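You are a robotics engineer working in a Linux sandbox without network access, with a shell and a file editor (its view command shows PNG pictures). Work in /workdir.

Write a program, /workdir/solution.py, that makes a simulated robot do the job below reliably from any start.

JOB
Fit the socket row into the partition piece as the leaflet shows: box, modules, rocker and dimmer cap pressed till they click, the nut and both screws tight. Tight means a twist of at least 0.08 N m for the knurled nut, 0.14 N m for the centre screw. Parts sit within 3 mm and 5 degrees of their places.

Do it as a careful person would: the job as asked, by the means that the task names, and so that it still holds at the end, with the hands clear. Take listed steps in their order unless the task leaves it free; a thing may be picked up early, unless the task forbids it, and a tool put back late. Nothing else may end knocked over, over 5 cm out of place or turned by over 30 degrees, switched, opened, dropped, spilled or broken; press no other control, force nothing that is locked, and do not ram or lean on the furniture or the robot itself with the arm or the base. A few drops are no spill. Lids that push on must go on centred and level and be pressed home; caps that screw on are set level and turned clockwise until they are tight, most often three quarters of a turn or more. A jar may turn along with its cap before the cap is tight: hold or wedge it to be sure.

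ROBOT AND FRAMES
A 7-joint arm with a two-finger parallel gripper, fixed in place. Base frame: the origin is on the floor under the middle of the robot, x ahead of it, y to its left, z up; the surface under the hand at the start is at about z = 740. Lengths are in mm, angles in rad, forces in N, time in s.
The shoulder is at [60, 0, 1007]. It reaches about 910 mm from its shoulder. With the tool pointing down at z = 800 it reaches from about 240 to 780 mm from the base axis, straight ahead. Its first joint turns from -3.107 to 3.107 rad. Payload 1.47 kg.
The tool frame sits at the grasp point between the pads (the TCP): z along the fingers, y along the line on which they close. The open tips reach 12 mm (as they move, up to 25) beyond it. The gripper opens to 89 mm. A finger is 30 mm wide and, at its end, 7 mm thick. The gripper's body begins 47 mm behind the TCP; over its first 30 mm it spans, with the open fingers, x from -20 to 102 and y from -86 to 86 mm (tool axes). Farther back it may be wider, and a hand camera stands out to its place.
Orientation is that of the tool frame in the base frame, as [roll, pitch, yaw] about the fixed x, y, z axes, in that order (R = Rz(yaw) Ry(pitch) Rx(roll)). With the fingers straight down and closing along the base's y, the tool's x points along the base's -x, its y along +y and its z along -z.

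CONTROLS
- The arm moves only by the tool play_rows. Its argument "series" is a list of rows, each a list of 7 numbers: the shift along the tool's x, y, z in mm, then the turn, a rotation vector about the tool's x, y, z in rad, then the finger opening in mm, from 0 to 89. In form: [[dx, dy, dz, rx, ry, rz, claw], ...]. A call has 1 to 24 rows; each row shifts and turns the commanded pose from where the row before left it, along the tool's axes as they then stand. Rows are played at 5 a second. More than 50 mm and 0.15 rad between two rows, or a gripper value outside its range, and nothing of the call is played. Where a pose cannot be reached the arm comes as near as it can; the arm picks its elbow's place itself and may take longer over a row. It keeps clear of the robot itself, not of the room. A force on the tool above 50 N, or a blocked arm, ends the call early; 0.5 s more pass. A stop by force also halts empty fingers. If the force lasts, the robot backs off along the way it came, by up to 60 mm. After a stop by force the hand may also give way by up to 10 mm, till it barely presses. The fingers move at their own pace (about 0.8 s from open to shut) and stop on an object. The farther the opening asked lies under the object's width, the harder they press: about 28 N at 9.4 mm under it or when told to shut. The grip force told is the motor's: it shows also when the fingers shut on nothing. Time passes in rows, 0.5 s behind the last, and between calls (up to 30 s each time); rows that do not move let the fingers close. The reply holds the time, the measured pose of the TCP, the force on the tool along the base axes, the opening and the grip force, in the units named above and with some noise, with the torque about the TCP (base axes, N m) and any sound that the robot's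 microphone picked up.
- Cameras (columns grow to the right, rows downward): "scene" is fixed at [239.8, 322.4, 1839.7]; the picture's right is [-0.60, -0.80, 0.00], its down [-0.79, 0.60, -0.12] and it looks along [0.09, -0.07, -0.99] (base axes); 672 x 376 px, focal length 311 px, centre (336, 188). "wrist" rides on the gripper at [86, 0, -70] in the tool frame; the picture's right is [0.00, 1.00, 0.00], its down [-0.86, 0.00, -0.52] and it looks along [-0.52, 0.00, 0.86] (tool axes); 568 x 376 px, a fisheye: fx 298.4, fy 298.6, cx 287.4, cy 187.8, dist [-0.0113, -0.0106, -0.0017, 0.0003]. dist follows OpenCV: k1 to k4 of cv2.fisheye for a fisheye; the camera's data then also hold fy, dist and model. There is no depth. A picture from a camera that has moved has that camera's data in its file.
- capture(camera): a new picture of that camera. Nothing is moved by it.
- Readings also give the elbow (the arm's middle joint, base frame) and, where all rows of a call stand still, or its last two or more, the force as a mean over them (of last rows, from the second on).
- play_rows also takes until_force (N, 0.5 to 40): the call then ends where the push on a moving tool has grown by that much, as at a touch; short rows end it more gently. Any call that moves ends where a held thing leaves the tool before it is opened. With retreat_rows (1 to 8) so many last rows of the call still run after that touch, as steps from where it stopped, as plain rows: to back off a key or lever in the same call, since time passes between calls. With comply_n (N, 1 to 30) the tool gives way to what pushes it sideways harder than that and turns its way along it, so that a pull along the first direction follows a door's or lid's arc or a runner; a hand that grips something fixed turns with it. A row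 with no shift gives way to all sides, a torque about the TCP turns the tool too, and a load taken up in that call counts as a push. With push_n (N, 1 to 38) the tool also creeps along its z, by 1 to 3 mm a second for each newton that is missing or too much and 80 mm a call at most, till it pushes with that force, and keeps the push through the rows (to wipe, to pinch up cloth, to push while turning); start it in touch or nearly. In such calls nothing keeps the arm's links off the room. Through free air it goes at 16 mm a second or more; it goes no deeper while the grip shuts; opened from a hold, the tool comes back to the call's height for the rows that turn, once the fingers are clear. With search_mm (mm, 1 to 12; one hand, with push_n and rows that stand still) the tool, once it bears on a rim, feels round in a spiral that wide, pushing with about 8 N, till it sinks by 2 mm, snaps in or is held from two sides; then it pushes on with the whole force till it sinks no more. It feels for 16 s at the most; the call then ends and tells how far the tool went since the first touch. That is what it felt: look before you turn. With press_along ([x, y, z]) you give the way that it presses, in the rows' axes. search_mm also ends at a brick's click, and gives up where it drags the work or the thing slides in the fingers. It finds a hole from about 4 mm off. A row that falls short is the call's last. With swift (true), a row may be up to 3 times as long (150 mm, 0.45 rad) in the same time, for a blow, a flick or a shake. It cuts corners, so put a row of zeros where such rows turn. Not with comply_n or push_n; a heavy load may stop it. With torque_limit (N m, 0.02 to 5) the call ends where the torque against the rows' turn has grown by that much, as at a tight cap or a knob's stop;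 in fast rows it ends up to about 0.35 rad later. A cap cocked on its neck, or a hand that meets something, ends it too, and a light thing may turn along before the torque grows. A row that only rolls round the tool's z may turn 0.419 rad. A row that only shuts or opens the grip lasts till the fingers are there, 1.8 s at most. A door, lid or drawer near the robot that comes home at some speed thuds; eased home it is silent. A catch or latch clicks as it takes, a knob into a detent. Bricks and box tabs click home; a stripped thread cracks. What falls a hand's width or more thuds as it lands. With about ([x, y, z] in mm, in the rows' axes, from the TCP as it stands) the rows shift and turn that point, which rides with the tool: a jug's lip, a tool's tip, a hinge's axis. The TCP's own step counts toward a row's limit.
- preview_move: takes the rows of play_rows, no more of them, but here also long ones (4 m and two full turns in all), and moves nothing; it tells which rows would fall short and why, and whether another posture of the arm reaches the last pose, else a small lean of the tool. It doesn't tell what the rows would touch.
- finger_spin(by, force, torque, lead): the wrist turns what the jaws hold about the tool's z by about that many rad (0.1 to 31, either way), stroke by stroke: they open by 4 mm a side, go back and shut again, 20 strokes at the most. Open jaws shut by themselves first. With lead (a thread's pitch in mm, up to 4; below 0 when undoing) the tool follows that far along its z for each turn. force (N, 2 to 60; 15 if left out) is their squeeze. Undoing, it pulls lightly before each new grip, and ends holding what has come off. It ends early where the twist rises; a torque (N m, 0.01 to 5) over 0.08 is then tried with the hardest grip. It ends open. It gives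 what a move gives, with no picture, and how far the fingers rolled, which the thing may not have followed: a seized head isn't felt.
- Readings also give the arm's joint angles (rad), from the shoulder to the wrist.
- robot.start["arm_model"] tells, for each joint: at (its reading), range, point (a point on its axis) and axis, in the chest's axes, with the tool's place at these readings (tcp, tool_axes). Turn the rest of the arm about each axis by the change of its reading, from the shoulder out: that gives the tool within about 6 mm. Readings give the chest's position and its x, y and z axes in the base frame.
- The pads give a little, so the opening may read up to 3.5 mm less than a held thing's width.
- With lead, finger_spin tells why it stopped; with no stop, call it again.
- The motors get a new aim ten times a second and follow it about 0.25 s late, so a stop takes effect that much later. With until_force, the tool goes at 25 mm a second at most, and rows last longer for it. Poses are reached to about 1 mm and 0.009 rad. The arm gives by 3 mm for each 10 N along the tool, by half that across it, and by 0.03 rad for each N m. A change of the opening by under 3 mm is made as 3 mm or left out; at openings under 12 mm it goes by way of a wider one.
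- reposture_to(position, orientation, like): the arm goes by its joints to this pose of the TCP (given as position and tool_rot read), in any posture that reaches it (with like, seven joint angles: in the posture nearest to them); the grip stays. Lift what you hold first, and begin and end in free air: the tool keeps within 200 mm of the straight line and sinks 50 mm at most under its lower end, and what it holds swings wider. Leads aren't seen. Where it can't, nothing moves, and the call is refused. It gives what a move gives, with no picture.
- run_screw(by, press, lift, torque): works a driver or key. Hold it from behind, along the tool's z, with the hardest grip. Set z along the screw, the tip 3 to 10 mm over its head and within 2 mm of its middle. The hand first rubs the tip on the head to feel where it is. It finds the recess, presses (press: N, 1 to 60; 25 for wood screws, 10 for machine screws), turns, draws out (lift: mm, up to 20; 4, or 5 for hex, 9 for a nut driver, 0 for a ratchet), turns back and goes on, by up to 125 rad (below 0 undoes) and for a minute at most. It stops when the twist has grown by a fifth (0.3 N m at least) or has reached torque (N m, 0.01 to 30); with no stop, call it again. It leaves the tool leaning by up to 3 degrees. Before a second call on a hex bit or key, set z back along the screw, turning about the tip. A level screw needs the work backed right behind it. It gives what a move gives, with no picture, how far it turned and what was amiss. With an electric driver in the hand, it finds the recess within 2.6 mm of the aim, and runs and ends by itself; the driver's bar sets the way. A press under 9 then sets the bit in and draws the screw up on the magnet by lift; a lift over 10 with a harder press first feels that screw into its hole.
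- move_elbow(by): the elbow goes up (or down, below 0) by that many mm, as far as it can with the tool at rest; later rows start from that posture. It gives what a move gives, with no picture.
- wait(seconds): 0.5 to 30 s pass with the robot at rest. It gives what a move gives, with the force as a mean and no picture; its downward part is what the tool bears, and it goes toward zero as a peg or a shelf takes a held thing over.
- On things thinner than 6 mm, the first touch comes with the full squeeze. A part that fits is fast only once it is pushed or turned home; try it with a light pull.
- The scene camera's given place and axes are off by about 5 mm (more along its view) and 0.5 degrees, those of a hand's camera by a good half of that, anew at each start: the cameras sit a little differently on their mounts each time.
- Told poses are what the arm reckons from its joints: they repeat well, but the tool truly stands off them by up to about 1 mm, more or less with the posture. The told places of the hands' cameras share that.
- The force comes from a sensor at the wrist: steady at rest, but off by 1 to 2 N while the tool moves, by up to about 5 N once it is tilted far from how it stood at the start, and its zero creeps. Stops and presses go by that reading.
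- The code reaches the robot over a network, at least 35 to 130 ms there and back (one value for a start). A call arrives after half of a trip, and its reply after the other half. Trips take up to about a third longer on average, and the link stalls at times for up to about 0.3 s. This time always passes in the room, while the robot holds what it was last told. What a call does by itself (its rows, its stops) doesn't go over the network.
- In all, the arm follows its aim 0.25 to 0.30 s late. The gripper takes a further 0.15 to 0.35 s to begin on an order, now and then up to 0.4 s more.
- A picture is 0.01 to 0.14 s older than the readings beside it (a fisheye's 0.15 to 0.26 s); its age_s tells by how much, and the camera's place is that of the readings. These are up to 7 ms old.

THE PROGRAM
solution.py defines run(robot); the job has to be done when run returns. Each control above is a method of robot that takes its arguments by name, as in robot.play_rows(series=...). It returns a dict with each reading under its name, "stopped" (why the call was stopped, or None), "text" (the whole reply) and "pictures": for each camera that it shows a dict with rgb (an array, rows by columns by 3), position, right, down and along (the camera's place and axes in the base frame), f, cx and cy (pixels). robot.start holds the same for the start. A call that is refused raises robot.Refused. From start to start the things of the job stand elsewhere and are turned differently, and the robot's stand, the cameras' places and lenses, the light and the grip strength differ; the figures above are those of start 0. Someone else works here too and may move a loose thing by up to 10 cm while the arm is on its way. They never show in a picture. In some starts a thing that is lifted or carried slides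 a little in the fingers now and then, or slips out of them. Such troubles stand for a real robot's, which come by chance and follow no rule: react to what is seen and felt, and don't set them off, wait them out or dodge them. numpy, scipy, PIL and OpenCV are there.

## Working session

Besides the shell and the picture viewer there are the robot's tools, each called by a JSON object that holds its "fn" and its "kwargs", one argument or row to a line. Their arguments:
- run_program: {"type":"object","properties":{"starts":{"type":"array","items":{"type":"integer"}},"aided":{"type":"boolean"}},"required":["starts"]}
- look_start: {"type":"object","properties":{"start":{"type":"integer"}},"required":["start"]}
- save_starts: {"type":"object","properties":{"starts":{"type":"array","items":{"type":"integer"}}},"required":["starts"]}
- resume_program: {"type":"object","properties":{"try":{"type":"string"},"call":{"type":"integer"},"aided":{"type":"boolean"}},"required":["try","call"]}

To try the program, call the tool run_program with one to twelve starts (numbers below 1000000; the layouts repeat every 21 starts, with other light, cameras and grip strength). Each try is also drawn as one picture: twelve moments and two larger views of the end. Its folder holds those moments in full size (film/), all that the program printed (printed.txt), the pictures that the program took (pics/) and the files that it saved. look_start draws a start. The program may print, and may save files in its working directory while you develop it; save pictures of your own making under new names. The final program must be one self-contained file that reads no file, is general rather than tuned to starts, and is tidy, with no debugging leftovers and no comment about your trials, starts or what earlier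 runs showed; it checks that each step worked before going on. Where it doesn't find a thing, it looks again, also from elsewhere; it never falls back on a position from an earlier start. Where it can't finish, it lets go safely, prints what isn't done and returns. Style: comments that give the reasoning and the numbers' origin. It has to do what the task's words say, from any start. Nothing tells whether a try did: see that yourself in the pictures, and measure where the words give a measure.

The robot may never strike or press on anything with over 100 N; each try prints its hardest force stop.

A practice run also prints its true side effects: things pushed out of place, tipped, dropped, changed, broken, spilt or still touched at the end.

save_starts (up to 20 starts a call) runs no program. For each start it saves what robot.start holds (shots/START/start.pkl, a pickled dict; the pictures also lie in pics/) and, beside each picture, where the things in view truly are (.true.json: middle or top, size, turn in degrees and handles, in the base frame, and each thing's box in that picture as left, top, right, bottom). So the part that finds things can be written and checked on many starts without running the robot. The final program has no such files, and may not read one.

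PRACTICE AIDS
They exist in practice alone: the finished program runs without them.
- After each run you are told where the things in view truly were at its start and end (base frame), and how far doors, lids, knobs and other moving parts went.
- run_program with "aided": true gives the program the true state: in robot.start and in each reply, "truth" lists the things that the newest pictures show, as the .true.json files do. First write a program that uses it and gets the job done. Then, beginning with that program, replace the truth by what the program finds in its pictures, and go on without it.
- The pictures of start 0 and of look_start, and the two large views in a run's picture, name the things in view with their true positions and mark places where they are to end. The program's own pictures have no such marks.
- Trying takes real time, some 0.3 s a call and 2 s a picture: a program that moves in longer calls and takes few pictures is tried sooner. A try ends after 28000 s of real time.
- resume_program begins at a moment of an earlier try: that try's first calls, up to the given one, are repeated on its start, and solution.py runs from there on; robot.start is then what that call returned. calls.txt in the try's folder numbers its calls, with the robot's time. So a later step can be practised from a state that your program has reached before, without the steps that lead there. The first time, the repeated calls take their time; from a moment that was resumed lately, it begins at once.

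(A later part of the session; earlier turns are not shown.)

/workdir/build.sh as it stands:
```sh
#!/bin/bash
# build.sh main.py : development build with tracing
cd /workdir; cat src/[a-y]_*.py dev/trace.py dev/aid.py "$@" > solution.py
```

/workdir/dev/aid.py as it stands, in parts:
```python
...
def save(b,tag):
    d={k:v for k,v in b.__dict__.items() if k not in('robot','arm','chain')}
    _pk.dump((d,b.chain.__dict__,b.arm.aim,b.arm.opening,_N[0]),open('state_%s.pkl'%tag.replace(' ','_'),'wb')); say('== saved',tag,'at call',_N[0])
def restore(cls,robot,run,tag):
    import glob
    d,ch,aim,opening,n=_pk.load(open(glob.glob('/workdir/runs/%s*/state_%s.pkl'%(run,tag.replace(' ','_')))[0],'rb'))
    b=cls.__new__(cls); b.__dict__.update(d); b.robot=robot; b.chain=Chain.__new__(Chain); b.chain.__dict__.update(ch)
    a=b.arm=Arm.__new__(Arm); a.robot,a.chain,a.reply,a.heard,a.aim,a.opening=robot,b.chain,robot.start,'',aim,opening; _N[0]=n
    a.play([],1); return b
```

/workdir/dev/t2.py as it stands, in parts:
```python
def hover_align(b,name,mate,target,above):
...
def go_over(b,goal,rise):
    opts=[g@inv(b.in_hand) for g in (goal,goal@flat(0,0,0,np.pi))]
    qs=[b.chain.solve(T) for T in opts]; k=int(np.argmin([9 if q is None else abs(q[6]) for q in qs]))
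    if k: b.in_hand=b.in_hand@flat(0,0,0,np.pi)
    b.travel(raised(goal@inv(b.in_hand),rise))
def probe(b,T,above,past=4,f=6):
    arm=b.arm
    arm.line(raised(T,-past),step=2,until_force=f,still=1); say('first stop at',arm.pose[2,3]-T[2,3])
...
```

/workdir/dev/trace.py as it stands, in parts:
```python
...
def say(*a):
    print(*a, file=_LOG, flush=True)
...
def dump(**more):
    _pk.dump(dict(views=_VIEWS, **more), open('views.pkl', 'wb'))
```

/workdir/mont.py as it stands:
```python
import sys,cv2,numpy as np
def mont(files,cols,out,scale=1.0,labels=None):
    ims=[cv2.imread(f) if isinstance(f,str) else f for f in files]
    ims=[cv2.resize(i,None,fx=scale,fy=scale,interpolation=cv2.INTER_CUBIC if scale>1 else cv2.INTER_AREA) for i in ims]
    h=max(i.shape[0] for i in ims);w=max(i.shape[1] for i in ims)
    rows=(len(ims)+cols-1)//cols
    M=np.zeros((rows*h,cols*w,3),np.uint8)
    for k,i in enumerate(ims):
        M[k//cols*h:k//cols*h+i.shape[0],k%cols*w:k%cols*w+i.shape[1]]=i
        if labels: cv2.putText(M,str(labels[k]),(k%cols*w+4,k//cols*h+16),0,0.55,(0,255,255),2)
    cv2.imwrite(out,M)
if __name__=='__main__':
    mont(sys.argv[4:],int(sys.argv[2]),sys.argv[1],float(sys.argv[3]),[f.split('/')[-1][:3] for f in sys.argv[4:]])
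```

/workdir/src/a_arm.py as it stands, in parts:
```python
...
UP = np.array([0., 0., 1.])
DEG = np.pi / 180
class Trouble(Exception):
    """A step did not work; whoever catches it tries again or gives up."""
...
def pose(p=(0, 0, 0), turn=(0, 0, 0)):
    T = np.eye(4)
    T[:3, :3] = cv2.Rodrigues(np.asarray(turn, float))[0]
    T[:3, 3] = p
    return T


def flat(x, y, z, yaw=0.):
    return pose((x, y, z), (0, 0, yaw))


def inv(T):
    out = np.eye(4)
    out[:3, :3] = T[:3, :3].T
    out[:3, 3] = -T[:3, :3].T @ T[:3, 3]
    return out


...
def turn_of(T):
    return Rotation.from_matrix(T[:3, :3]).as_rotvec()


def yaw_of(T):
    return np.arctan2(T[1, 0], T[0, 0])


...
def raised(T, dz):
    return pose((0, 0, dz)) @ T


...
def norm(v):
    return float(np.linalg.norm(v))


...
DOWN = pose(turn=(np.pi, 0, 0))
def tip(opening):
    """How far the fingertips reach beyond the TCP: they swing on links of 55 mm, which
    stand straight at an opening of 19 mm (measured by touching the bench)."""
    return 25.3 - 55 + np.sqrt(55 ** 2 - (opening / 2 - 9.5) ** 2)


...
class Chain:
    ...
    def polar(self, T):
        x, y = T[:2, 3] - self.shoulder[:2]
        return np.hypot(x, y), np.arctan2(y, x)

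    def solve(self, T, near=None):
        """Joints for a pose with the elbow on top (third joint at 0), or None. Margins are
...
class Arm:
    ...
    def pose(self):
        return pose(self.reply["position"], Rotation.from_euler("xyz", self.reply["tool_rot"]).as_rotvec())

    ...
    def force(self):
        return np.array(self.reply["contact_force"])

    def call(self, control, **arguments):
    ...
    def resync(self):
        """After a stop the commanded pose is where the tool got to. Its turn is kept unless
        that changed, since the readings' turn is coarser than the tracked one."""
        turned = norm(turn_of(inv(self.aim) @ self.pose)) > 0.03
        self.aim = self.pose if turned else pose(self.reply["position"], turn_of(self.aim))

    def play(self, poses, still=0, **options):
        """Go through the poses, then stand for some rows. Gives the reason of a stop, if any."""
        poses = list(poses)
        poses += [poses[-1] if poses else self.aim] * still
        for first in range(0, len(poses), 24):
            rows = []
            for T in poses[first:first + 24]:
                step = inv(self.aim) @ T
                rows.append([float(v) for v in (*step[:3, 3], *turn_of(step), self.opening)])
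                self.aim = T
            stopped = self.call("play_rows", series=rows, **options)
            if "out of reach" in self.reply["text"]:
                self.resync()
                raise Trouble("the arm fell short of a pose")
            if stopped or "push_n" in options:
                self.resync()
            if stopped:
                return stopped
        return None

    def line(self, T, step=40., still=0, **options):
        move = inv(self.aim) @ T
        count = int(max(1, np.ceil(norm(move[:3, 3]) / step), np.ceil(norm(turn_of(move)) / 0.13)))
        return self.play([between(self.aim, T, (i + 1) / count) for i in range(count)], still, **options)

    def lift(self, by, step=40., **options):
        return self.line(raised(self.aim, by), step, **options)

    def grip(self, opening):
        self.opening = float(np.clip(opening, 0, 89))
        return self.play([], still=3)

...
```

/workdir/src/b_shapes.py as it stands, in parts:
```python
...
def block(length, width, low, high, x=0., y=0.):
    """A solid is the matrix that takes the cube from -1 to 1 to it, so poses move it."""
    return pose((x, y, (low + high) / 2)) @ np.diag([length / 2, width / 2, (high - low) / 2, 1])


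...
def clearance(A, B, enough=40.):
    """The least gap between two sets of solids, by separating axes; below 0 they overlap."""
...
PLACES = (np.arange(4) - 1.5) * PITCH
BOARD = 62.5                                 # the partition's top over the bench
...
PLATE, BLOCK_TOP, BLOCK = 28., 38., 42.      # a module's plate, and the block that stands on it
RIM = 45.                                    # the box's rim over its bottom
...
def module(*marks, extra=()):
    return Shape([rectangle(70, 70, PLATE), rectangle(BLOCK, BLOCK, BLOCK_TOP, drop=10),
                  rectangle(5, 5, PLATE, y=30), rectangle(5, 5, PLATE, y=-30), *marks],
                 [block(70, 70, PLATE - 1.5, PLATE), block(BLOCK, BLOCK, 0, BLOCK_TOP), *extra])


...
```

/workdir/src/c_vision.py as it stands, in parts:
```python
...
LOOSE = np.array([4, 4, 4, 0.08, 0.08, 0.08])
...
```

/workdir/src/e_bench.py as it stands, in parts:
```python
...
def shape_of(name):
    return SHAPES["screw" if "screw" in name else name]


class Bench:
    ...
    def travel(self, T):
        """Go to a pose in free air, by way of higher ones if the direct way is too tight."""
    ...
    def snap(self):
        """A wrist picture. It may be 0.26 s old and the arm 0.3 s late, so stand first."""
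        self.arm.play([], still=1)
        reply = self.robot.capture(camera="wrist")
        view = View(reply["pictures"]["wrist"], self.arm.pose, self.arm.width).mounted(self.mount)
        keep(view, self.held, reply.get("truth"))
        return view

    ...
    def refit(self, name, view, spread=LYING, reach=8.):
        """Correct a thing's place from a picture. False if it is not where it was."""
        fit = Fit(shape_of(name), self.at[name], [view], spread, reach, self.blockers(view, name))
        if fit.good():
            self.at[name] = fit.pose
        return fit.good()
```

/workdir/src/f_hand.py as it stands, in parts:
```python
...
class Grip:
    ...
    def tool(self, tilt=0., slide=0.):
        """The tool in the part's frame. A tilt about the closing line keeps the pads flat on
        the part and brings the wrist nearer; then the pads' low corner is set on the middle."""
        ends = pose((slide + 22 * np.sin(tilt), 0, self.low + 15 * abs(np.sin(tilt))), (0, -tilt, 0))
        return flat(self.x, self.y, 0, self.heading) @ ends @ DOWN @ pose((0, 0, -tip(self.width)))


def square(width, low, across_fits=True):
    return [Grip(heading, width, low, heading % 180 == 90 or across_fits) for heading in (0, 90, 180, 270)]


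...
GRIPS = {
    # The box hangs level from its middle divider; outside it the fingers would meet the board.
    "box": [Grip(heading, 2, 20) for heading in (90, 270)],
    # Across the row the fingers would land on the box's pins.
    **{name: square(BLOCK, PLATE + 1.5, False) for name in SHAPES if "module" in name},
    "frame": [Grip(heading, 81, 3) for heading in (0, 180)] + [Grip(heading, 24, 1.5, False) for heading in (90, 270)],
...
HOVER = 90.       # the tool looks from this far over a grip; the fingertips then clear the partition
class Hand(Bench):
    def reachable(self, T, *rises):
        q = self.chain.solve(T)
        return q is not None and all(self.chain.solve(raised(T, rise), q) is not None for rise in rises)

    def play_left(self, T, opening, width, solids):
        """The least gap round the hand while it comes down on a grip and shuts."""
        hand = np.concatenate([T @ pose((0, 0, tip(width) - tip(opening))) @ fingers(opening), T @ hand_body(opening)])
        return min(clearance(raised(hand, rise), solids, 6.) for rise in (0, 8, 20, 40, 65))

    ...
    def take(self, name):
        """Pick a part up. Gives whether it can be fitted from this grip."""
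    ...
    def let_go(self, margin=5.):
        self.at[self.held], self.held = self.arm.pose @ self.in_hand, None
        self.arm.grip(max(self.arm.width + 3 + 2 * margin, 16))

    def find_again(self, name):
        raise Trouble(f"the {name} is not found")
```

{"fn": "run_program", "kwargs": {
  "starts": [10],
  "aided": true
}}

```text
start 10: the program crashed; ended at 160 s after 113 calls; force stops 0; side effects: none; picture: runs/016_start10/film.png
truly, at the start (base frame, mm): four-way frame middle [453.0, 127.0, 746.0], turned -2.0 degrees; socket cover middle [322.0, 221.0, 747.0], turned 102.0 degrees; data cover middle [551.0, 238.0, 747.0], turned -102.0 degrees; dimmer cover middle [418.0, 247.0, 744.0], turned -87.0 degrees; cavity box middle [355.0, -136.0, 765.0], turned -87.0 degrees; power module middle [395.0, -350.0, 759.0], turned 32.0 degrees; data module middle [317.0, -460.0, 759.0], turned -98.0 degrees; switch module middle [425.0, -489.0, 759.0], turned -104.0 degrees; dimmer module middle [662.0, -453.0, 770.0], turned -43.0 degrees; switch rocker middle [666.0, 162.0, 747.0], turned 110.0 degrees; knurled nut middle [509.0, -477.0, 744.0], turned 117.0 degrees; dimmer cap middle [617.0, -158.0, 751.0], turned 140.0 degrees; centre screw middle [272.0, -234.0, 744.0], turned 106.0 degrees; electric cross screwdriver middle [595.0, 329.0, 899.0], turned 0.0 degrees; way bar (green end pushed in: it drives in; red: o middle [595.0, 324.0, 848.0], slid to 5.0 (shut -5.0, open 5.0); cross screwdriver middle [393.0, 312.0, 755.0], turned 1.0 degrees
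truly, at the end (base frame, mm): four-way frame middle [453.0, 127.0, 746.0], turned -2.0 degrees; socket cover middle [322.0, 221.0, 747.0], turned 102.0 degrees; data cover middle [551.0, 238.0, 747.0], turned -102.0 degrees; dimmer cover middle [418.0, 247.0, 744.0], turned -87.0 degrees; cavity box middle [495.0, -110.0, 783.0], turned -90.0 degrees; power module middle [389.0, -354.0, 759.0], turned 31.0 degrees; data module middle [317.0, -460.0, 759.0], turned -98.0 degrees; switch module middle [425.0, -489.0, 759.0], turned -104.0 degrees; dimmer module middle [662.0, -453.0, 770.0], turned -43.0 degrees; switch rocker middle [666.0, 162.0, 747.0], turned 110.0 degrees; knurled nut middle [509.0, -477.0, 744.0], turned 117.0 degrees; dimmer cap middle [617.0, -158.0, 751.0], turned 140.0 degrees; centre screw middle [272.0, -234.0, 744.0], turned 106.0 degrees; centre screw middle [511.0, -360.0, 744.0], turned -137.0 degrees; socket row leaflet middle [785.0, -146.0, 873.0], turned -95.0 degrees
truly, parts that move: way bar (green end pushed in: it drives in; red: o slides from -5 (shut) to 5 (open) mm: 5 at the start, 5 to 5 on the way, 5 at the end
Traceback (most recent call last):
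  File "solution.py", line 785, in run
    b.take(n); target=pose((PLACES[i],0,RIM-PLATE+1.5)); go_over(b,b.at['box']@target,80)
    ~~~~~~^^^
  File "solution.py", line 672, in take
    raise Trouble(f"the {name} could not be picked up")
<run_path>.Trouble: the power module could not be picked up
```

```bash
cd /workdir && cut -c1-250 runs/016*/trace.txt | head -90; ls runs/016*/ | head -40
```

```text
  #1 rows3  t 1.2 [389.8, 48.2, 1081.9] F [-0.1, 0.0, 0.0] w 88.9 0.0 j3 -0.79 
  #2 reposture_to  t 4.2 [355.1, -136.1, 874.3] F [-0.1, 0.1, 0.0] w 88.9 0.1 j3 -0.02 
  #3 rows1  t 5.0 [355.0, -136.1, 874.2] F [-0.1, 0.1, 0.1] w 88.9 0.1 j3 -0.02 
  #4 capture 0 None
   fit 1 ['box'] [ 354.01 -137.31  739.91] [  0.    -0.06 -87.5 ] share 0.99 n 438 miss 0.18
  #5 rows3  t 7.4 [355.1, -136.1, 874.3] F [-0.1, 0.1, 0.1] w 17.8 0.1 j3 -0.02 
  #6 rows1  t 8.2 [353.5, -137.2, 859.7] F [-0.1, 0.1, -0.1] w 17.8 0.1 j3 -0.02 
  #7 rows13 {'until_force': 6} t 11.8 [354.4, -137.7, 784.2] F [-0.1, 0.1, 0.2] w 17.8 0.0 j3 -0.03 
  #8 rows3  t 13.4 [353.5, -137.1, 784.2] F [-0.3, 0.0, 0.0] w 2.1 24.8 j3 -0.03 
  #9 rows4  t 14.8 [355.1, -135.2, 874.4] F [0.0, -0.1, -1.1] w 2.1 24.8 j3 -0.03 
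  #10 rows1  t 15.6 [355.2, -135.4, 874.0] F [-0.2, 0.0, -1.3] w 2.1 24.5 j3 -0.03 
  #11 capture 1 box
   fit 2 ['box'] [ 355.75 -136.91  830.31] [ -0.17  -0.05 -87.41] share 0.94 n 250 miss 0.21
== saved box held at call 11
  #12 reposture_to  t 17.1 [494.7, -109.3, 882.5] F [-0.7, 0.4, -1.3] w 2.1 24.7 j3 0.07 
  #13 rows1  t 17.9 [494.2, -109.6, 882.5] F [-0.3, 0.0, -1.2] w 2.1 24.9 j3 0.07 
  #14 capture 2 box
   fit 3 ['box'] [ 494.84 -110.67  838.89] [  0.19   0.08 -89.95] share 0.92 n 250 miss 0.20
   fit 4 ['partition'] [ 494.54 -111.5   739.68] [  0.01   0.02 -90.16] share 0.82 n 152 miss 0.18
err [-0.85  0.29 80.21] [0.08 0.16 0.21]
  #15 rows1  t 18.9 [493.6, -110.4, 854.3] F [0.0, 0.0, -1.2] w 2.1 24.7 j3 0.07 
  #16 rows1  t 19.7 [493.6, -110.5, 854.4] F [-0.1, 0.0, -1.1] w 2.1 24.5 j3 0.07 
  #17 capture 3 box
   fit 5 ['box'] [ 494.28 -111.8   810.58] [  0.15   0.09 -89.94] share 0.92 n 251 miss 0.22
   fit 6 ['partition'] [ 494.71 -111.64  739.73] [ -0.06  -0.   -90.12] share 0.88 n 136 miss 0.16
err [ 0.21 -0.47 51.85] [0.07 0.19 0.18]
  #18 rows1  t 20.7 [493.6, -110.5, 854.5] F [-0.1, 0.1, -1.1] w 2.1 24.5 j3 0.07 
  #19 rows24 {'until_force': 6} t 23.0 [494.1, -110.2, 841.8] F [-0.6, 0.1, -1.2] w 2.1 25.0 j3 0.07 stopped in row 9: FORCE
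first stop at 39.25229731246327
  #20 rows1  t 23.8 [494.1, -110.2, 841.8] F [-0.7, 0.2, -1.2] w 2.1 24.3 j3 0.07 
  #21 capture 4 box
  #22 rows8 {'push_n': 10} t 26.1 [493.7, -109.6, 808.7] F [-0.6, -0.3, -1.4] w 2.1 24.6 j3 0.07 
push 10 z 6.152297312463361 F [-0.6 -0.3 -1.4]
  #23 rows8 {'push_n': 20} t 28.3 [493.7, -110.2, 802.6] F [-11.5, 2.2, 20.3] w 2.1 24.4 j3 0.06 
push 20 z 0.05229731246333813 F [-11.5   2.2  20.3]
  #24 rows8 {'push_n': 30} t 30.5 [493.7, -110.2, 802.4] F [-15.7, 3.6, 29.0] w 2.1 24.4 j3 0.06 
push 30 z -0.14770268753670734 F [-15.7   3.6  29. ]
  #25 rows8 {'push_n': 38} t 32.7 [495.4, -110.0, 797.2] F [-16.1, 3.6, 34.5] w 2.1 24.9 j3 0.06  | heard: snap
push 38 z -5.347702687536639 F [-16.1   3.6  34.5]
  #26 rows1  t 33.7 [495.4, -110.0, 797.1] F [-15.2, 4.6, 31.8] w 2.1 24.2 j3 0.06 
  #27 rows1  t 34.5 [495.4, -110.0, 797.1] F [-14.9, 4.6, 31.2] w 2.1 24.2 j3 0.06 
  #28 capture 5 box
   fit 7 ['box'] [ 494.81 -111.4   755.15] [ -1.9    1.87 -90.14] share 0.47 n 254 miss 0.15
  #29 rows3  t 37.7 [495.4, -110.0, 797.1] F [-0.1, 0.0, 0.0] w 16.1 0.1 j3 0.06 
  #30 rows3  t 38.9 [494.0, -110.8, 872.0] F [-0.2, 0.1, -0.2] w 16.1 0.0 j3 0.06 
  #31 rows3  t 40.9 [493.6, -110.0, 872.3] F [-0.1, 0.2, -0.1] w 88.9 0.1 j3 0.06 
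  #32 rows1  t 41.7 [493.6, -110.0, 872.3] F [-0.2, 0.1, -0.2] w 88.9 0.1 j3 0.06 
  #33 capture 6 None
   fit 8 ['box'] [ 494.02 -111.07  757.8 ] [ -0.16  -0.13 -90.01] share 0.95 n 364 miss 0.20
box in partition [-0.56 -0.7  18.07]
== saved box in at call 33
  #34 rows3  t 43.0 [493.7, -110.0, 872.3] F [-0.1, 0.1, -0.1] w 88.9 0.0 j3 0.06 
  #35 reposture_to  t 45.2 [395.7, -348.2, 883.2] F [0.0, 0.1, -0.1] w 88.9 0.2 j3 -0.04 
  #36 rows1  t 46.8 [394.8, -350.0, 883.3] F [0.0, 0.2, -0.2] w 88.9 0.1 j3 -0.04 
  #37 capture 7 None
   fit 9 ['power module'] [ 394.71 -351.6   739.92] [-0.03 -0.02 31.77] share 0.98 n 164 miss 0.17
  #38 rows3  t 48.8 [394.9, -350.0, 883.3] F [0.0, 0.3, -0.1] w 58.1 0.0 j3 -0.04 
  #39 rows1  t 49.6 [394.8, -351.8, 868.3] F [0.0, 0.1, -0.1] w 58.1 0.1 j3 -0.04 
  #40 rows13 {'until_force': 6} t 53.2 [394.9, -351.6, 793.2] F [-0.1, 0.0, 0.0] w 58.1 0.0 j3 -0.04 
  #41 rows3  t 55.0 [394.9, -351.6, 793.3] F [0.0, -0.1, 0.2] w 45.8 27.7 j3 -0.04 
  #42 rows3  t 56.6 [394.9, -351.6, 793.3] F [-0.1, 0.0, 0.1] w 58.4 0.1 j3 -0.04 
  #43 rows3  t 57.8 [394.9, -349.3, 882.8] F [-0.2, 0.2, 0.1] w 58.4 0.1 j3 -0.06 
  #44 rows3  t 59.7 [394.9, -349.6, 883.5] F [0.1, 0.1, -0.2] w 88.9 0.1 j3 -0.06 
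  #45 reposture_to  t 60.5 [395.0, -351.8, 883.6] F [0.1, 0.0, -0.1] w 88.9 0.1 j3 -0.06 
  #46 rows1  t 61.3 [395.0, -351.6, 883.8] F [-0.1, 0.1, -0.1] w 88.9 0.1 j3 -0.06 
  #47 capture 8 None
   fit 10 ['power module'] [ 393.85 -351.78  739.83] [-0.04 -0.04 30.93] share 0.98 n 164 miss 0.15
  #48 rows3  t 63.2 [395.0, -351.6, 883.8] F [-0.1, 0.1, -0.1] w 58.1 0.1 j3 -0.06 
  #49 rows1  t 64.0 [394.4, -351.9, 868.6] F [-0.1, -0.2, 0.0] w 58.1 0.1 j3 -0.06 
  #50 rows13 {'until_force': 6} t 67.7 [394.0, -351.7, 792.5] F [-0.1, 0.0, 0.0] w 58.1 0.0 j3 -0.06 
  #51 rows3  t 69.5 [394.1, -351.6, 792.6] F [0.0, -0.1, 0.1] w 45.8 27.8 j3 -0.06 
  #52 rows3  t 71.1 [394.1, -351.6, 792.6] F [-0.2, 0.1, 0.0] w 58.1 0.1 j3 -0.06 
  #53 rows3  t 72.3 [394.4, -351.4, 883.2] F [-0.1, -0.1, -0.3] w 58.1 0.0 j3 -0.08 
  #54 rows3  t 74.1 [394.6, -351.7, 883.3] F [-0.2, 0.1, -0.1] w 88.9 0.0 j3 -0.08 
  #55 reposture_to  t 75.0 [393.8, -351.2, 883.2] F [0.0, 0.0, -0.2] w 88.9 0.0 j3 -0.08 
  #56 rows1  t 75.8 [393.8, -351.2, 883.2] F [0.0, 0.1, -0.1] w 88.9 0.1 j3 -0.08 
  #57 capture 9 None
   fit 11 ['power module'] [ 393.08 -352.25  739.82] [-0.05 -0.07 30.74] share 0.99 n 164 miss 0.16
  #58 rows3  t 77.7 [393.8, -351.2, 883.2] F [0.0, 0.0, -0.2] w 58.1 0.0 j3 -0.08 
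  #59 rows1  t 78.5 [392.8, -352.6, 868.6] F [-0.1, 0.0, 0.1] w 58.1 0.0 j3 -0.08 
  #60 rows13 {'until_force': 6} t 82.1 [392.7, -352.3, 793.0] F [0.0, 0.0, -0.1] w 58.1 0.1 j3 -0.02 
  #61 rows3  t 83.9 [392.7, -352.2, 793.0] F [0.0, 0.0, 0.3] w 45.8 27.8 j3 -0.02 
  #62 rows3  t 85.5 [392.7, -352.2, 793.0] F [0.0, 0.0, 0.0] w 58.1 0.0 j3 -0.02 
  #63 rows3  t 86.9 [394.3, -351.5, 883.2] F [-0.1, 0.1, -0.2] w 58.1 0.1 j3 -0.03 
  #64 rows3  t 88.5 [394.3, -351.6, 883.2] F [-0.1, 0.1, -0.2] w 88.9 0.1 j3 -0.03 
  #65 reposture_to  t 89.4 [392.6, -352.3, 883.2] F [0.0, 0.0, -0.2] w 88.9 0.0 j3 -0.03 
  #66 rows1  t 90.2 [392.7, -352.3, 883.2] F [-0.1, -0.1, -0.2] w 88.9 0.1 j3 -0.03 
  #67 capture 10 None
   fit 12 ['power module'] [ 391.93 -352.94  740.19] [-0.03 -0.09 30.79] share 1.00 n 164 miss 0.12
  #68 rows3  t 92.1 [392.7, -352.2, 883.2] F [0.1, 0.0, -0.2] w 58.1 0.1 j3 -0.03 
calls.txt
film
film.png
fit001_box.jpg
fit002_box.jpg
fit003_box.jpg
fit004_partition.jpg
fit005_box.jpg
fit006_partition.jpg
fit007_box.jpg
fit008_box.jpg
fit009_power_module.jpg
fit010_power_module.jpg
fit011_power_module.jpg
fit012_power_module.jpg
fit013_power_module.jpg
fit014_power_module.jpg
fit015_power_module.jpg
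fit016_power_module.jpg
pics
printed.txt
solution.py
state_box_held.pkl
state_box_in.pkl
trace.txt
views.pkl
```

```bash
cd /workdir && cat > dev/t3.py <<'E'
def run(robot):
  try:
    b=restore(Hand,robot,'016','box in'); arm=b.arm
    arm.grip(10); X=b.at['partition']@flat(0,55,BOARD+tip(10),np.pi/2)@DOWN
    b.travel(raised(X,30)); arm.line(raised(X,1)); say('aim',arm.aim[:3,3])
    for i in range(6): arm.lift(-3,still=1); say('aim',arm.aim[2,3])
    arm.call('wait',seconds=2)
    for i in range(6): arm.lift(3,still=1); say('aim',arm.aim[2,3])
    arm.play([],6,push_n=20); say(arm.reply['text'])
    for i in range(6): arm.lift(3,still=1); say('aim',arm.aim[2,3])
    b.travel(raised(X,30)); arm.line(raised(X,-20),step=2,until_force=30); say(arm.reply['text'])
    for i in range(2): arm.lift(3,still=1); say('aim',arm.aim[2,3])
    b.travel(raised(X,30)); arm.line(raised(X,1)); arm.line(raised(X,-20),step=1,until_force=40); say(arm.reply['text'])
    arm.lift(30)
  finally: dump()
E
./build.sh dev/t3.py
```

```text
(no output)
```

{"fn": "resume_program", "kwargs": {
  "try": "016_start10",
  "call": 33,
  "aided": true
}}

```text
start 10: the program ran to its end; ended at 85 s after 32 calls; force stops 0; side effects: none; picture: runs/017_start10/film.png
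truly, at the start (base frame, mm): four-way frame middle [453.0, 127.0, 746.0], turned -2.0 degrees; socket cover middle [322.0, 221.0, 747.0], turned 102.0 degrees; data cover middle [551.0, 238.0, 747.0], turned -102.0 degrees; dimmer cover middle [418.0, 247.0, 744.0], turned -87.0 degrees; cavity box middle [355.0, -136.0, 765.0], turned -87.0 degrees; power module middle [395.0, -350.0, 759.0], turned 32.0 degrees; data module middle [317.0, -460.0, 759.0], turned -98.0 degrees; switch module middle [425.0, -489.0, 759.0], turned -104.0 degrees; dimmer module middle [662.0, -453.0, 770.0], turned -43.0 degrees; switch rocker middle [666.0, 162.0, 747.0], turned 110.0 degrees; knurled nut middle [509.0, -477.0, 744.0], turned 117.0 degrees; dimmer cap middle [617.0, -158.0, 751.0], turned 140.0 degrees; centre screw middle [272.0, -234.0, 744.0], turned 106.0 degrees; electric cross screwdriver middle [595.0, 329.0, 899.0], turned 0.0 degrees; way bar (green end pushed in: it drives in; red: o middle [595.0, 324.0, 848.0], slid to 5.0 (shut -5.0, open 5.0); cross screwdriver middle [393.0, 312.0, 755.0], turned 1.0 degrees
truly, at the end (base frame, mm): four-way frame middle [453.0, 127.0, 746.0], turned -2.0 degrees; socket cover middle [322.0, 221.0, 747.0], turned 102.0 degrees; data cover middle [551.0, 238.0, 747.0], turned -102.0 degrees; dimmer cover middle [418.0, 247.0, 744.0], turned -87.0 degrees; cavity box middle [495.0, -110.0, 783.0], turned -90.0 degrees; power module middle [395.0, -350.0, 759.0], turned 32.0 degrees; data module middle [317.0, -460.0, 759.0], turned -98.0 degrees; switch module middle [425.0, -489.0, 759.0], turned -104.0 degrees; dimmer module middle [662.0, -453.0, 770.0], turned -43.0 degrees; switch rocker middle [666.0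, 162.0, 747.0], turned 110.0 degrees; knurled nut middle [509.0, -477.0, 744.0], turned 117.0 degrees; dimmer cap middle [617.0, -158.0, 751.0], turned 140.0 degrees; centre screw middle [511.0, -360.0, 744.0], turned -137.0 degrees; socket row leaflet middle [785.0, -146.0, 873.0], turned -95.0 degrees; electric cross screwdriver middle [595.0, 329.0, 899.0], turned 0.0 degrees
truly, parts that move: way bar (green end pushed in: it drives in; red: o slides from -5 (shut) to 5 (open) mm: 5 at the start, 5 to 5 on the way, 5 at the end
```

```bash
cd /workdir && cut -c1-250 runs/017*/trace.txt | grep -v -E '^(time_s|tool_rot|joint|elbow|chest|width|grasp|moment)'
```

```text
  #34 rows1  t 42.6 [493.6, -109.7, 872.2] F [-0.2, 0.2, -0.2] w 88.9 0.1 j3 0.06 
  #35 rows3  t 44.8 [493.7, -109.7, 872.2] F [-0.2, 0.1, -0.1] w 9.4 0.0 j3 0.06 
  #36 reposture_to  t 45.9 [550.0, -112.3, 857.4] F [0.1, -0.4, 0.0] w 9.4 0.1 j3 -0.01 
  #37 rows1  t 46.7 [550.5, -111.6, 828.8] F [0.3, 0.0, -0.2] w 9.4 0.1 j3 -0.01 
aim [ 549.76 -111.7   828.31]
  #38 rows2  t 47.7 [550.1, -111.9, 827.5] F [-2.1, 0.9, 4.1] w 9.4 0.1 j3 -0.01 
aim 825.3113237033212
  #39 rows2  t 48.7 [550.2, -112.1, 827.5] F [-4.9, 1.1, 9.5] w 9.4 0.0 j3 -0.01 
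aim 822.3113237033212
  #40 rows2  t 49.7 [550.2, -112.2, 827.5] F [-8.0, 1.9, 15.4] w 9.4 0.1 j3 -0.01 
aim 819.3113237033212
  #41 rows2  t 50.7 [550.2, -112.3, 827.5] F [-10.8, 2.5, 20.9] w 10.1 0.2 j3 -0.01 
aim 816.3113237033212
  #42 rows2  t 51.7 [550.2, -112.3, 827.5] F [-11.7, 2.5, 25.8] w 10.1 0.3 j3 -0.01 
aim 813.3113237033212
  #43 rows2  t 52.7 [550.2, -112.4, 827.4] F [-14.5, 3.1, 31.3] w 10.1 0.6 j3 -0.01 
aim 810.3113237033212
  #44 wait {'seconds': 2} t 55.3 [550.2, -112.4, 827.4] F [-14.4, 3.1, 31.4] w 10.1 0.7 j3 -0.01 
  #45 rows2  t 56.3 [550.2, -112.3, 827.5] F [-11.8, 2.6, 25.8] w 10.1 0.9 j3 -0.01 
aim 813.3113237033212
  #46 rows2  t 57.3 [550.2, -112.2, 827.5] F [-8.7, 2.1, 20.1] w 9.4 0.4 j3 -0.01 
aim 816.3113237033212
  #47 rows2  t 58.4 [550.2, -112.2, 827.5] F [-5.8, 1.4, 14.4] w 9.4 0.0 j3 -0.01 
aim 819.3113237033212
  #48 rows2  t 59.4 [550.2, -112.1, 827.5] F [-2.9, 0.7, 8.7] w 9.4 0.1 j3 -0.01 
aim 822.3113237033212
  #49 rows2  t 60.4 [550.2, -112.0, 827.5] F [-2.1, 0.8, 4.1] w 9.4 0.1 j3 -0.01 
aim 825.3113237033212
  #50 rows2  t 61.4 [550.2, -111.8, 828.6] F [0.0, 0.2, -0.1] w 9.4 0.1 j3 -0.01 
aim 828.3113237033212
  #51 rows6 {'push_n': 20} t 63.2 [550.4, -112.3, 827.4] F [-9.1, 1.8, 20.3] w 9.4 0.2 j3 -0.01 
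position: [550.4, -112.3, 827.4]
contact_force: [-9.1, 1.8, 20.3]
mean force: [-7.54, 1.44, 16.94]
  #52 rows2  t 64.2 [550.3, -112.2, 827.4] F [-6.0, 1.0, 14.7] w 9.4 0.1 j3 -0.01 
aim 830.4
  #53 rows2  t 65.2 [550.3, -112.2, 827.4] F [-3.1, 0.5, 9.0] w 9.4 0.0 j3 -0.01 
aim 833.4
  #54 rows2  t 66.2 [550.3, -112.0, 827.4] F [-0.3, -0.2, 3.4] w 9.4 0.1 j3 -0.01 
aim 836.4
  #55 rows2  t 67.2 [549.6, -111.6, 828.4] F [-0.1, 0.0, -0.2] w 9.4 0.0 j3 -0.01 
aim 839.4
  #56 rows2  t 68.3 [549.3, -111.4, 831.8] F [-0.3, 0.1, -0.1] w 9.4 0.2 j3 -0.01 
aim 842.4
  #57 rows2  t 69.3 [549.4, -111.5, 834.7] F [-0.1, 0.1, -0.2] w 9.4 0.0 j3 -0.01 
aim 845.4
  #58 reposture_to  t 70.2 [549.5, -111.4, 857.7] F [-0.2, -0.2, -0.3] w 9.4 0.1 j3 -0.01 
  #59 rows24 {'until_force': 30} t 75.7 [549.8, -112.2, 827.7] F [-0.5, 0.1, 1.1] w 9.4 0.0 j3 -0.01 stopped in row 24: FORCE
position: [549.8, -112.2, 827.7]
contact_force: [-0.5, 0.1, 1.1]
stopped in row 24: the force on the tool changed by as much as was asked; the commanded pose now lies on the row's line, as far along as the tool got
  #60 rows2  t 76.7 [549.6, -112.3, 829.4] F [-0.1, 0.0, -0.2] w 9.4 0.1 j3 -0.01 
aim 830.7
  #61 rows2  t 77.7 [549.8, -112.1, 832.6] F [-0.1, 0.0, -0.2] w 9.4 0.1 j3 -0.01 
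aim 833.7
  #62 reposture_to  t 78.6 [549.6, -112.1, 857.1] F [0.0, 0.0, -0.3] w 9.4 0.1 j3 -0.01 
  #63 rows1  t 79.4 [550.4, -112.0, 828.6] F [-0.2, -0.2, 0.1] w 9.4 0.1 j3 -0.01 
  #64 rows22 {'until_force': 40} t 84.5 [550.0, -112.1, 827.3] F [-2.4, 0.5, 3.9] w 9.4 0.0 j3 -0.01 stopped in row 22: FORCE
position: [550.0, -112.1, 827.3]
contact_force: [-2.4, 0.5, 3.9]
stopped in row 22: the force on the tool changed by as much as was asked; the commanded pose now lies on the row's line, as far along as the tool got
  #65 rows1  t 85.3 [549.1, -111.8, 856.8] F [-0.6, 0.2, -0.3] w 9.4 0.1 j3 -0.01 
```

```bash
cd /workdir && python3 - <<'E'
s=open('src/a_arm.py').read()
s=s.replace('''            if stopped or "push_n" in options:
                self.resync()
''','''            if stopped or (norm(self.force) < 3 and norm(self.aim[:3, 3] - self.reply["position"]) > 2.5):
                self.resync()
''')
s=s.replace('''    def grip(self''','''    def shift(self, by, step=40., **options):
        return self.line(pose(by) @ self.aim, step, **options)

    def press(self, most, until=None, rest=0.):
        """Push straight down with up to most N, in steps, till a word is heard. The arm is a
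        spring of 1.85 N/mm that would push the tool outward by half as much, so the aim is
        drawn inward and follows the sideways force. Gives whether the word came."""
        bearing = self.chain.polar(self.aim)[1]
        inward = -0.13 * np.array([np.cos(bearing), np.sin(bearing)])
        self.heard = ""
        for _ in range(12):
            push = self.force[2] - rest
            if push > most - 1.5 or (until and until in self.heard):
                break
            depth = min(5, (most - push) / 2)
            if self.shift((*(inward * depth + 0.12 * self.force[:2]), -depth), step=3, still=1):
                break
        self.deepest = self.pose
        self.relax(rest)
        return bool(until) and until in self.heard

    def relax(self, rest=0.):
        """Take the aim back to where the tool stands, so that it bears on nothing."""
        for _ in range(3):
            if abs(self.force[2] - rest) < 3 and norm(self.force[:2]) < 3:
                break
            self.shift(np.array(self.reply["position"]) - self.aim[:3, 3] + 0.1 * (self.force - rest * UP), step=8, still=1)

    def grip(self''')
open('src/a_arm.py','w').write(s)
s=open('src/f_hand.py').read()
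s=s.replace("square(BLOCK, PLATE + 1.5, False)","square(46, PLATE + 1.5, False)")
s=s.replace('''    def find_again(''','''    def free_spot(self):
        """The tool's pose for setting the held part down where it is easy to grip again."""
        name, solids, shape = self.held, self.solids(), shape_of(self.held)
        spots = [flat(x, y, 0, yaw * DEG) for x in range(-360, 361, 20) for y in range(-170, 171, 20)
                 for yaw in range(0, 360, 45)]
        spots = [self.at["partition"] @ spot for spot in spots]
        spots.sort(key=lambda spot: abs(self.chain.polar(spot)[0] - 420))
        for wanted in (25, 14, 6):
            for spot in spots:
                T = spot @ inv(self.in_hand)
                if clearance(spot @ shape.solids, solids) < wanted or not self.reachable(T, HOVER):
                    continue
                after = [(spot @ grip.tool(), grip.width) for grip in GRIPS[name] if grip.fits]
                if abs(self.chain.solve(T)[6]) < 2 and self.play_left(T, self.arm.width + 16, self.arm.width, solids) > 5 \\
                        and any(self.reachable(G, HOVER) and self.play_left(G, min(89, width + 16), width, solids) > 5
                                for G, width in after):
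                    return T
        raise Trouble(f"there is no free place for the {name}")

    def set_down(self):
        T = self.free_spot()
        self.travel(raised(T, HOVER))
        self.arm.line(raised(T, 12), until_force=8)
        self.arm.line(raised(T, -4), step=2, until_force=3)
        name = self.held
        self.let_go()
        self.at[name] = flat(*self.at[name][:2, 3], self.level, yaw_of(self.at[name]))
        self.arm.lift(HOVER)

    def fetch(self, name):
        """Get a part into the hand the way it is fitted, by way of a free spot if need be."""
        for _ in range(3):
            if self.take(name):
                return
            self.set_down()
        raise Trouble(f"the {name} cannot be gripped the way it is fitted")

    def find_again(''')
open('src/f_hand.py','w').write(s)
s=open('src/b_shapes.py').read()
s=s.replace("block(BLOCK, BLOCK, 0, BLOCK_TOP), *extra","block(46, 46, 0, PLATE), block(BLOCK, BLOCK, PLATE, BLOCK_TOP), *extra")
open('src/b_shapes.py','w').write(s)
s=open('dev/t2.py').read()
open('dev/h2.py','w').write(s[:s.index('def probe')]+'''
def put(b,n,mate,target,above,most=46,word='snap',f=5):
    arm=b.arm; b.fetch(n); go_over(b,b.at[mate]@target,above+40)
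    T=hover_align(b,n,mate,target,above); rest=arm.force[2]
    arm.line(raised(T,-6),step=2,until_force=f); say('first stop at',arm.pose[2,3]-T[2,3]); b.snap()
    ok=arm.press(most,word,rest); say('pressed',ok,arm.deepest[2,3]-T[2,3],arm.pose[2,3]-T[2,3])
    b.let_go(); arm.lift(90); arm.grip(89)
    v=b.snap(); b.refit(n,v,LOOSE); R=inv(b.at['partition'])@b.at[n]; say(n,'in partition',R[:3,3],turn_of(R)/DEG); save(b,n)
''')
E
cat > dev/t3.py <<'E'
def run(robot):
  try:
    b=restore(Hand,robot,'016','box in'); arm=b.arm
    for i,n in enumerate(('power module','data module','switch module','dimmer module')):
        put(b,n,'box',pose((PLACES[i],0,RIM-PLATE+1.5)),36)
    put(b,'frame','partition',pose((0,0,BOARD+2)),38,most=10)
  finally: dump()
E
./build.sh dev/h2.py dev/t3.py
```

```text
(no output)
```

{"fn": "resume_program", "kwargs": {
  "try": "016_start10",
  "call": 33,
  "aided": true
}}

```text
start 10: the program ran to its end; ended at 295 s after 194 calls; force stops 0; side effects: none; picture: runs/018_start10/film.png
truly, at the start (base frame, mm): four-way frame middle [453.0, 127.0, 746.0], turned -2.0 degrees; socket cover middle [322.0, 221.0, 747.0], turned 102.0 degrees; data cover middle [551.0, 238.0, 747.0], turned -102.0 degrees; dimmer cover middle [418.0, 247.0, 744.0], turned -87.0 degrees; cavity box middle [355.0, -136.0, 765.0], turned -87.0 degrees; power module middle [395.0, -350.0, 759.0], turned 32.0 degrees; data module middle [317.0, -460.0, 759.0], turned -98.0 degrees; switch module middle [425.0, -489.0, 759.0], turned -104.0 degrees; dimmer module middle [662.0, -453.0, 770.0], turned -43.0 degrees; switch rocker middle [666.0, 162.0, 747.0], turned 110.0 degrees; knurled nut middle [509.0, -477.0, 744.0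], turned 117.0 degrees; dimmer cap middle [617.0, -158.0, 751.0], turned 140.0 degrees; centre screw middle [272.0, -234.0, 744.0], turned 106.0 degrees; electric cross screwdriver middle [595.0, 329.0, 899.0], turned 0.0 degrees; way bar (green end pushed in: it drives in; red: o middle [595.0, 324.0, 848.0], slid to 5.0 (shut -5.0, open 5.0); cross screwdriver middle [393.0, 312.0, 755.0], turned 1.0 degrees
truly, at the end (base frame, mm): four-way frame middle [495.0, -110.0, 809.0], turned -90.0 degrees; socket cover middle [322.0, 221.0, 747.0], turned 102.0 degrees; data cover middle [551.0, 238.0, 747.0], turned -102.0 degrees; dimmer cover middle [418.0, 247.0, 744.0], turned -87.0 degrees; power module middle [495.0, -4.0, 797.0], turned 91.0 degrees; data module middle [495.0, -74.0, 797.0], turned -90.0 degrees; switch module middle [495.0, -145.0, 797.0], turned -90.0 degrees; dimmer module middle [495.0, -217.0, 808.0], turned -89.0 degrees; switch rocker middle [666.0, 162.0, 747.0], turned 110.0 degrees; knurled nut middle [509.0, -477.0, 744.0], turned 117.0 degrees; dimmer cap middle [617.0, -158.0, 751.0], turned 140.0 degrees; centre screw middle [272.0, -234.0, 744.0], turned 106.0 degrees; centre screw middle [511.0, -360.0, 744.0], turned -137.0 degrees; socket row leaflet middle [785.0, -146.0, 873.0], turned -95.0 degrees
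truly, parts that move: way bar (green end pushed in: it drives in; red: o slides from -5 (shut) to 5 (open) mm: 5 at the start, 5 to 5 on the way, 5 at the end
```

```bash
cd /workdir && cut -c1-200 runs/018*/trace.txt | grep -E 'fit|err|stop|press|heard|in part|saved|F \[[^]]*[0-9][0-9]\.[0-9]\]' | sed 's/j3 [-0-9.]*//'
```

```text
   fit 1 ['power module'] [ 394.73 -351.47  739.88] [-0.01 -0.03 31.86] share 1.00 n 164 miss 0.16
   fit 2 ['power module'] [ 394.44 -350.47  829.22] [-0.3  -0.18 31.76] share 0.82 n 136 miss 0.26
   fit 3 ['power module'] [493.73  -3.36 852.63] [  1.6    0.15 -90.43] share 0.82 n 135 miss 0.25
   fit 4 ['box'] [ 493.25 -110.48  757.41] [ -0.04  -0.18 -90.01] share 1.00 n 215 miss 0.17
err [-0.38  0.61 76.98] [ 0.84  1.26 -0.43]
   fit 5 ['power module'] [492.98  -4.54 811.49] [ -0.82  -0.79 -90.21] share 0.84 n 135 miss 0.34
   fit 6 ['box'] [ 493.66 -111.59  757.74] [  0.    -0.16 -90.06] share 0.86 n 230 miss 0.21
err [-0.46 -0.69 35.44] [-0.12 -0.92 -0.15]
   fit 7 ['power module'] [493.83  -5.1  812.41] [  0.3    0.12 -90.51] share 0.76 n 135 miss 0.33
   fit 8 ['box'] [ 493.51 -111.59  757.82] [ -0.04  -0.09 -90.12] share 0.98 n 262 miss 0.23
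err [ 0.09  0.13 36.24] [ 0.09  0.35 -0.4 ]
  #56 rows22 {'until_force': 5} t 71.7 [495.7, -2.5, 832.5] F [0.1, -0.3, 0.9] w 45.8 27.7  stopped in row 20: FORCE
first stop at 3.456146589683385
  #60 rows3  t 75.0 [496.2, -2.8, 831.7] F [-3.3, -1.0, 17.1] w 45.8 28.2  
  #61 rows3  t 76.2 [495.7, -3.0, 830.4] F [-6.0, -1.4, 25.2] w 45.8 27.3  heard: snap
pressed True 1.3561465896833624 1.3561465896833624
   fit 9 ['power module'] [493.76  -5.25 777.51] [ -1.03  -0.21 -88.94] share 0.92 n 164 miss 0.19
power module in partition [-106.36   -1.2    37.85] [-0.49 -0.76  1.18]
== saved power module at call 68
   fit 10 ['data module'] [ 316.62 -460.97  739.69] [  0.01   0.01 -98.01] share 0.98 n 176 miss 0.14
   fit 11 ['data module'] [ 317.36 -460.79  830.04] [  0.26  -0.23 -97.9 ] share 0.64 n 148 miss 0.43
   fit 12 ['data module'] [496.71 -76.36 855.4 ] [  0.66  -2.23 -89.79] share 0.79 n 150 miss 0.25
   fit 13 ['box'] [ 493.86 -111.17  757.83] [ -0.09   0.02 -90.06] share 1.00 n 214 miss 0.16
err [ 0.77  2.69 79.1 ] [ 1.91 -0.96  0.26]
   fit 14 ['data module'] [493.92 -75.63 812.64] [  0.24   0.24 -90.58] share 0.73 n 145 miss 0.25
   fit 15 ['box'] [ 494.18 -111.41  758.08] [ -0.1    0.13 -90.18] share 0.94 n 258 miss 0.25
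err [-0.29 -0.52 36.04] [ 0.15  0.29 -0.4 ]
  #87 rows22 {'until_force': 5} t 109.8 [492.9, -74.6, 835.0] F [-0.3, 0.2, 0.4] w 45.8 27.6  stopped in row 18: FORCE
first stop at 8.541455768825926
  #92 rows3  t 114.3 [495.3, -74.7, 829.7] F [0.1, 1.4, 14.2] w 45.8 27.5  heard: snap
pressed True 3.241455768825972 3.241455768825972
   fit 16 ['data module'] [495.81 -74.96 779.44] [  1.61   0.07 -90.47] share 0.89 n 176 miss 0.27
data module in partition [-36.66   1.    39.74] [ 1.01  1.11 -0.35]
== saved data module at call 99
   fit 17 ['switch module'] [ 424.83 -490.22  739.95] [  -0.     -0.   -103.95] share 0.94 n 160 miss 0.24
   fit 18 ['switch module'] [ 425.31 -490.57  829.42] [  -0.38   -0.12 -103.79] share 0.66 n 134 miss 0.24
   fit 19 ['switch module'] [ 493.26 -147.11  853.22] [ -0.36   0.44 -90.4 ] share 0.72 n 134 miss 0.16
   fit 20 ['box'] [ 494.23 -111.13  757.9 ] [ -0.14   0.18 -90.17] share 0.95 n 195 miss 0.17
err [ 0.45 -1.22 76.83] [-0.3   0.03 -0.23]
   fit 21 ['switch module'] [ 494.39 -146.45  812.46] [ -0.23   0.08 -90.44] share 0.72 n 135 miss 0.15
   fit 22 ['box'] [ 494.29 -111.21  757.74] [ -0.1    0.14 -90.36] share 0.91 n 117 miss 0.19
err [-0.29  0.18 36.24] [-0.04 -0.12 -0.08]
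  #118 rows22 {'until_force': 5} t 150.3 [494.1, -145.5, 831.9] F [0.3, 0.1, 0.4] w 45.8 28.0  stopped in row 21: FORCE
first stop at 2.534736408520189
  #122 rows3  t 153.6 [494.6, -145.9, 831.7] F [-2.6, 0.6, 17.5] w 45.8 27.5  
  #123 rows3  t 154.8 [494.6, -145.8, 831.5] F [-3.7, 2.2, 24.0] w 45.8 28.3  
  #124 rows3  t 156.1 [494.5, -145.6, 830.1] F [-7.4, 3.3, 32.1] w 45.8 27.8  heard: snap
pressed True 0.7347364085202344 0.7347364085202344
   fit 23 ['switch module'] [ 496.33 -145.74  780.48] [  1.76   0.28 -90.58] share 0.81 n 160 miss 0.26
switch module in partition [34.12  1.67 40.73] [ 0.98  1.34 -0.47]
== saved switch module at call 131
   fit 24 ['dimmer module'] [ 661.8  -454.34  739.69] [  0.    -0.   -42.93] share 0.99 n 136 miss 0.13
   fit 25 ['dimmer module'] [ 661.34 -453.8   829.48] [  0.13   0.15 -42.74] share 0.89 n 94 miss 0.14
  #145 rows9 {'until_force': 3} t 188.1 [345.6, -310.9, 797.6] F [0.3, 0.2, 0.2] w 45.8 27.8  stopped in row 9: FORCE
   fit 26 ['dimmer module'] [ 345.26 -312.07  739.7 ] [  0.03  -0.01 -90.06] share 0.99 n 136 miss 0.19
   fit 27 ['dimmer module'] [ 343.87 -312.12  829.11] [  0.29   0.29 -90.5 ] share 0.87 n 99 miss 0.15
   fit 28 ['dimmer module'] [ 494.02 -218.27  851.74] [ -0.55  -0.5  -90.27] share 0.74 n 99 miss 0.25
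   fit 29 ['box'] [ 494.   -111.01  757.58] [ -0.05   0.08 -89.62] share 1.00 n 46 miss 0.12
err [ 0.73 -0.82 75.69] [ 0.04 -0.68 -0.65]
   fit 30 ['dimmer module'] [ 495.4  -218.09  812.34] [ -0.58   0.39 -89.68] share 0.73 n 99 miss 0.15
   fit 31 ['box'] [ 493.33 -111.21  757.57] [ -0.07   0.09 -89.76] share 1.00 n 23 miss 0.09
err [ 0.38  1.53 36.3 ] [-0.52 -0.13  0.08]
   fit 32 ['dimmer module'] [ 493.78 -216.99  812.08] [ -0.02  -0.02 -89.55] share 0.74 n 98 miss 0.16
   fit 33 ['box'] [ 492.78 -111.05  757.53] [ -0.06   0.08 -89.58] share 1.00 n 25 miss 0.06
err [-0.57  0.14 36.07] [ 0.09 -0.04  0.02]
  #169 rows21 {'until_force': 5} t 219.3 [493.7, -216.6, 831.8] F [0.3, 0.5, 0.4] w 45.8 27.1  stopped in row 19: FORCE
first stop at 2.466103911289565
  #173 rows3  t 222.6 [494.4, -216.8, 831.6] F [-2.2, 1.8, 15.2] w 45.8 28.1  
  #174 rows3  t 223.8 [493.9, -216.7, 830.3] F [-5.0, 3.1, 22.5] w 45.8 27.9  heard: snap
pressed True 0.9661039112895651 0.9661039112895651
   fit 34 ['dimmer module'] [ 497.09 -218.21  781.82] [  0.81  -1.31 -89.13] share 0.71 n 136 miss 0.26
dimmer module in partition [106.58   2.58  42.02] [ 1.39 -0.28  0.99]
== saved dimmer module at call 181
   fit 35 ['frame'] [452.55 125.35 739.55] [ 0.15  0.03 -2.08] share 0.99 n 550 miss 0.14
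   fit 36 ['frame'] [452.22 127.75 830.66] [ 0.23  0.07 -2.13] share 0.87 n 474 miss 0.18
  #196 rows9 {'until_force': 3} t 255.7 [344.8, -311.8, 765.7] F [-0.5, 0.3, 1.1] w 23.4 28.2  stopped in row 9: FORCE
   fit 37 ['frame'] [ 345.53 -312.82  739.36] [ -0.08  -0.07 -90.3 ] share 0.94 n 348 miss 0.18
   fit 38 ['frame'] [ 344.04 -310.64  829.78] [  0.11  -0.14 -90.39] share 0.98 n 286 miss 0.16
   fit 39 ['frame'] [ 495.26 -111.43  882.26] [  0.2   -0.23 -90.41] share 0.94 n 279 miss 0.20
   fit 40 ['partition'] [ 494.71 -111.34  739.76] [ -0.05   0.01 -90.28] share 0.95 n 20 miss 0.12
err [ 0.16  0.46 78.  ] [ 0.31  0.01 -0.13]
   fit 41 ['frame'] [ 494.65 -111.01  841.59] [ -0.11   0.06 -90.39] share 0.95 n 286 miss 0.17
   fit 42 ['partition'] [ 494.08 -111.32  739.33] [ -0.04   0.02 -90.18] share 0.98 n 62 miss 0.08
err [-0.29  0.49 37.75] [-0.07 -0.02 -0.22]
  #218 rows23 {'until_force': 5} t 286.9 [494.7, -111.8, 820.0] F [-0.9, 1.2, 0.8] w 80.8 27.3  stopped in row 23: FORCE
first stop at -1.9467560824738257
  #221 rows3  t 289.0 [495.1, -111.8, 819.8] F [-7.2, 2.9, 13.6] w 80.8 27.7  
pressed False -2.146756082473871 -1.846756082473803
   fit 43 ['frame'] [ 494.2  -111.45  802.82] [ -0.06  -0.43 -90.19] share 0.89 n 283 miss 0.25
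frame in partition [ 0.15  0.07 63.49] [ 0.28 -0.3  -0.01]
== saved frame at call 227
```

```bash
cd /workdir/runs/018_start10 && python3 - <<'E'
import sys,glob,cv2; sys.path.insert(0,'/workdir')
from mont import mont
ims=[cv2.imread(glob.glob('fit%03d*'%i)[0])[100:700,200:950] for i in (5,14,21,32,34,41)]
mont(ims,3,'/workdir/v/a.png',0.8)
E
```

```text
(no output)
```

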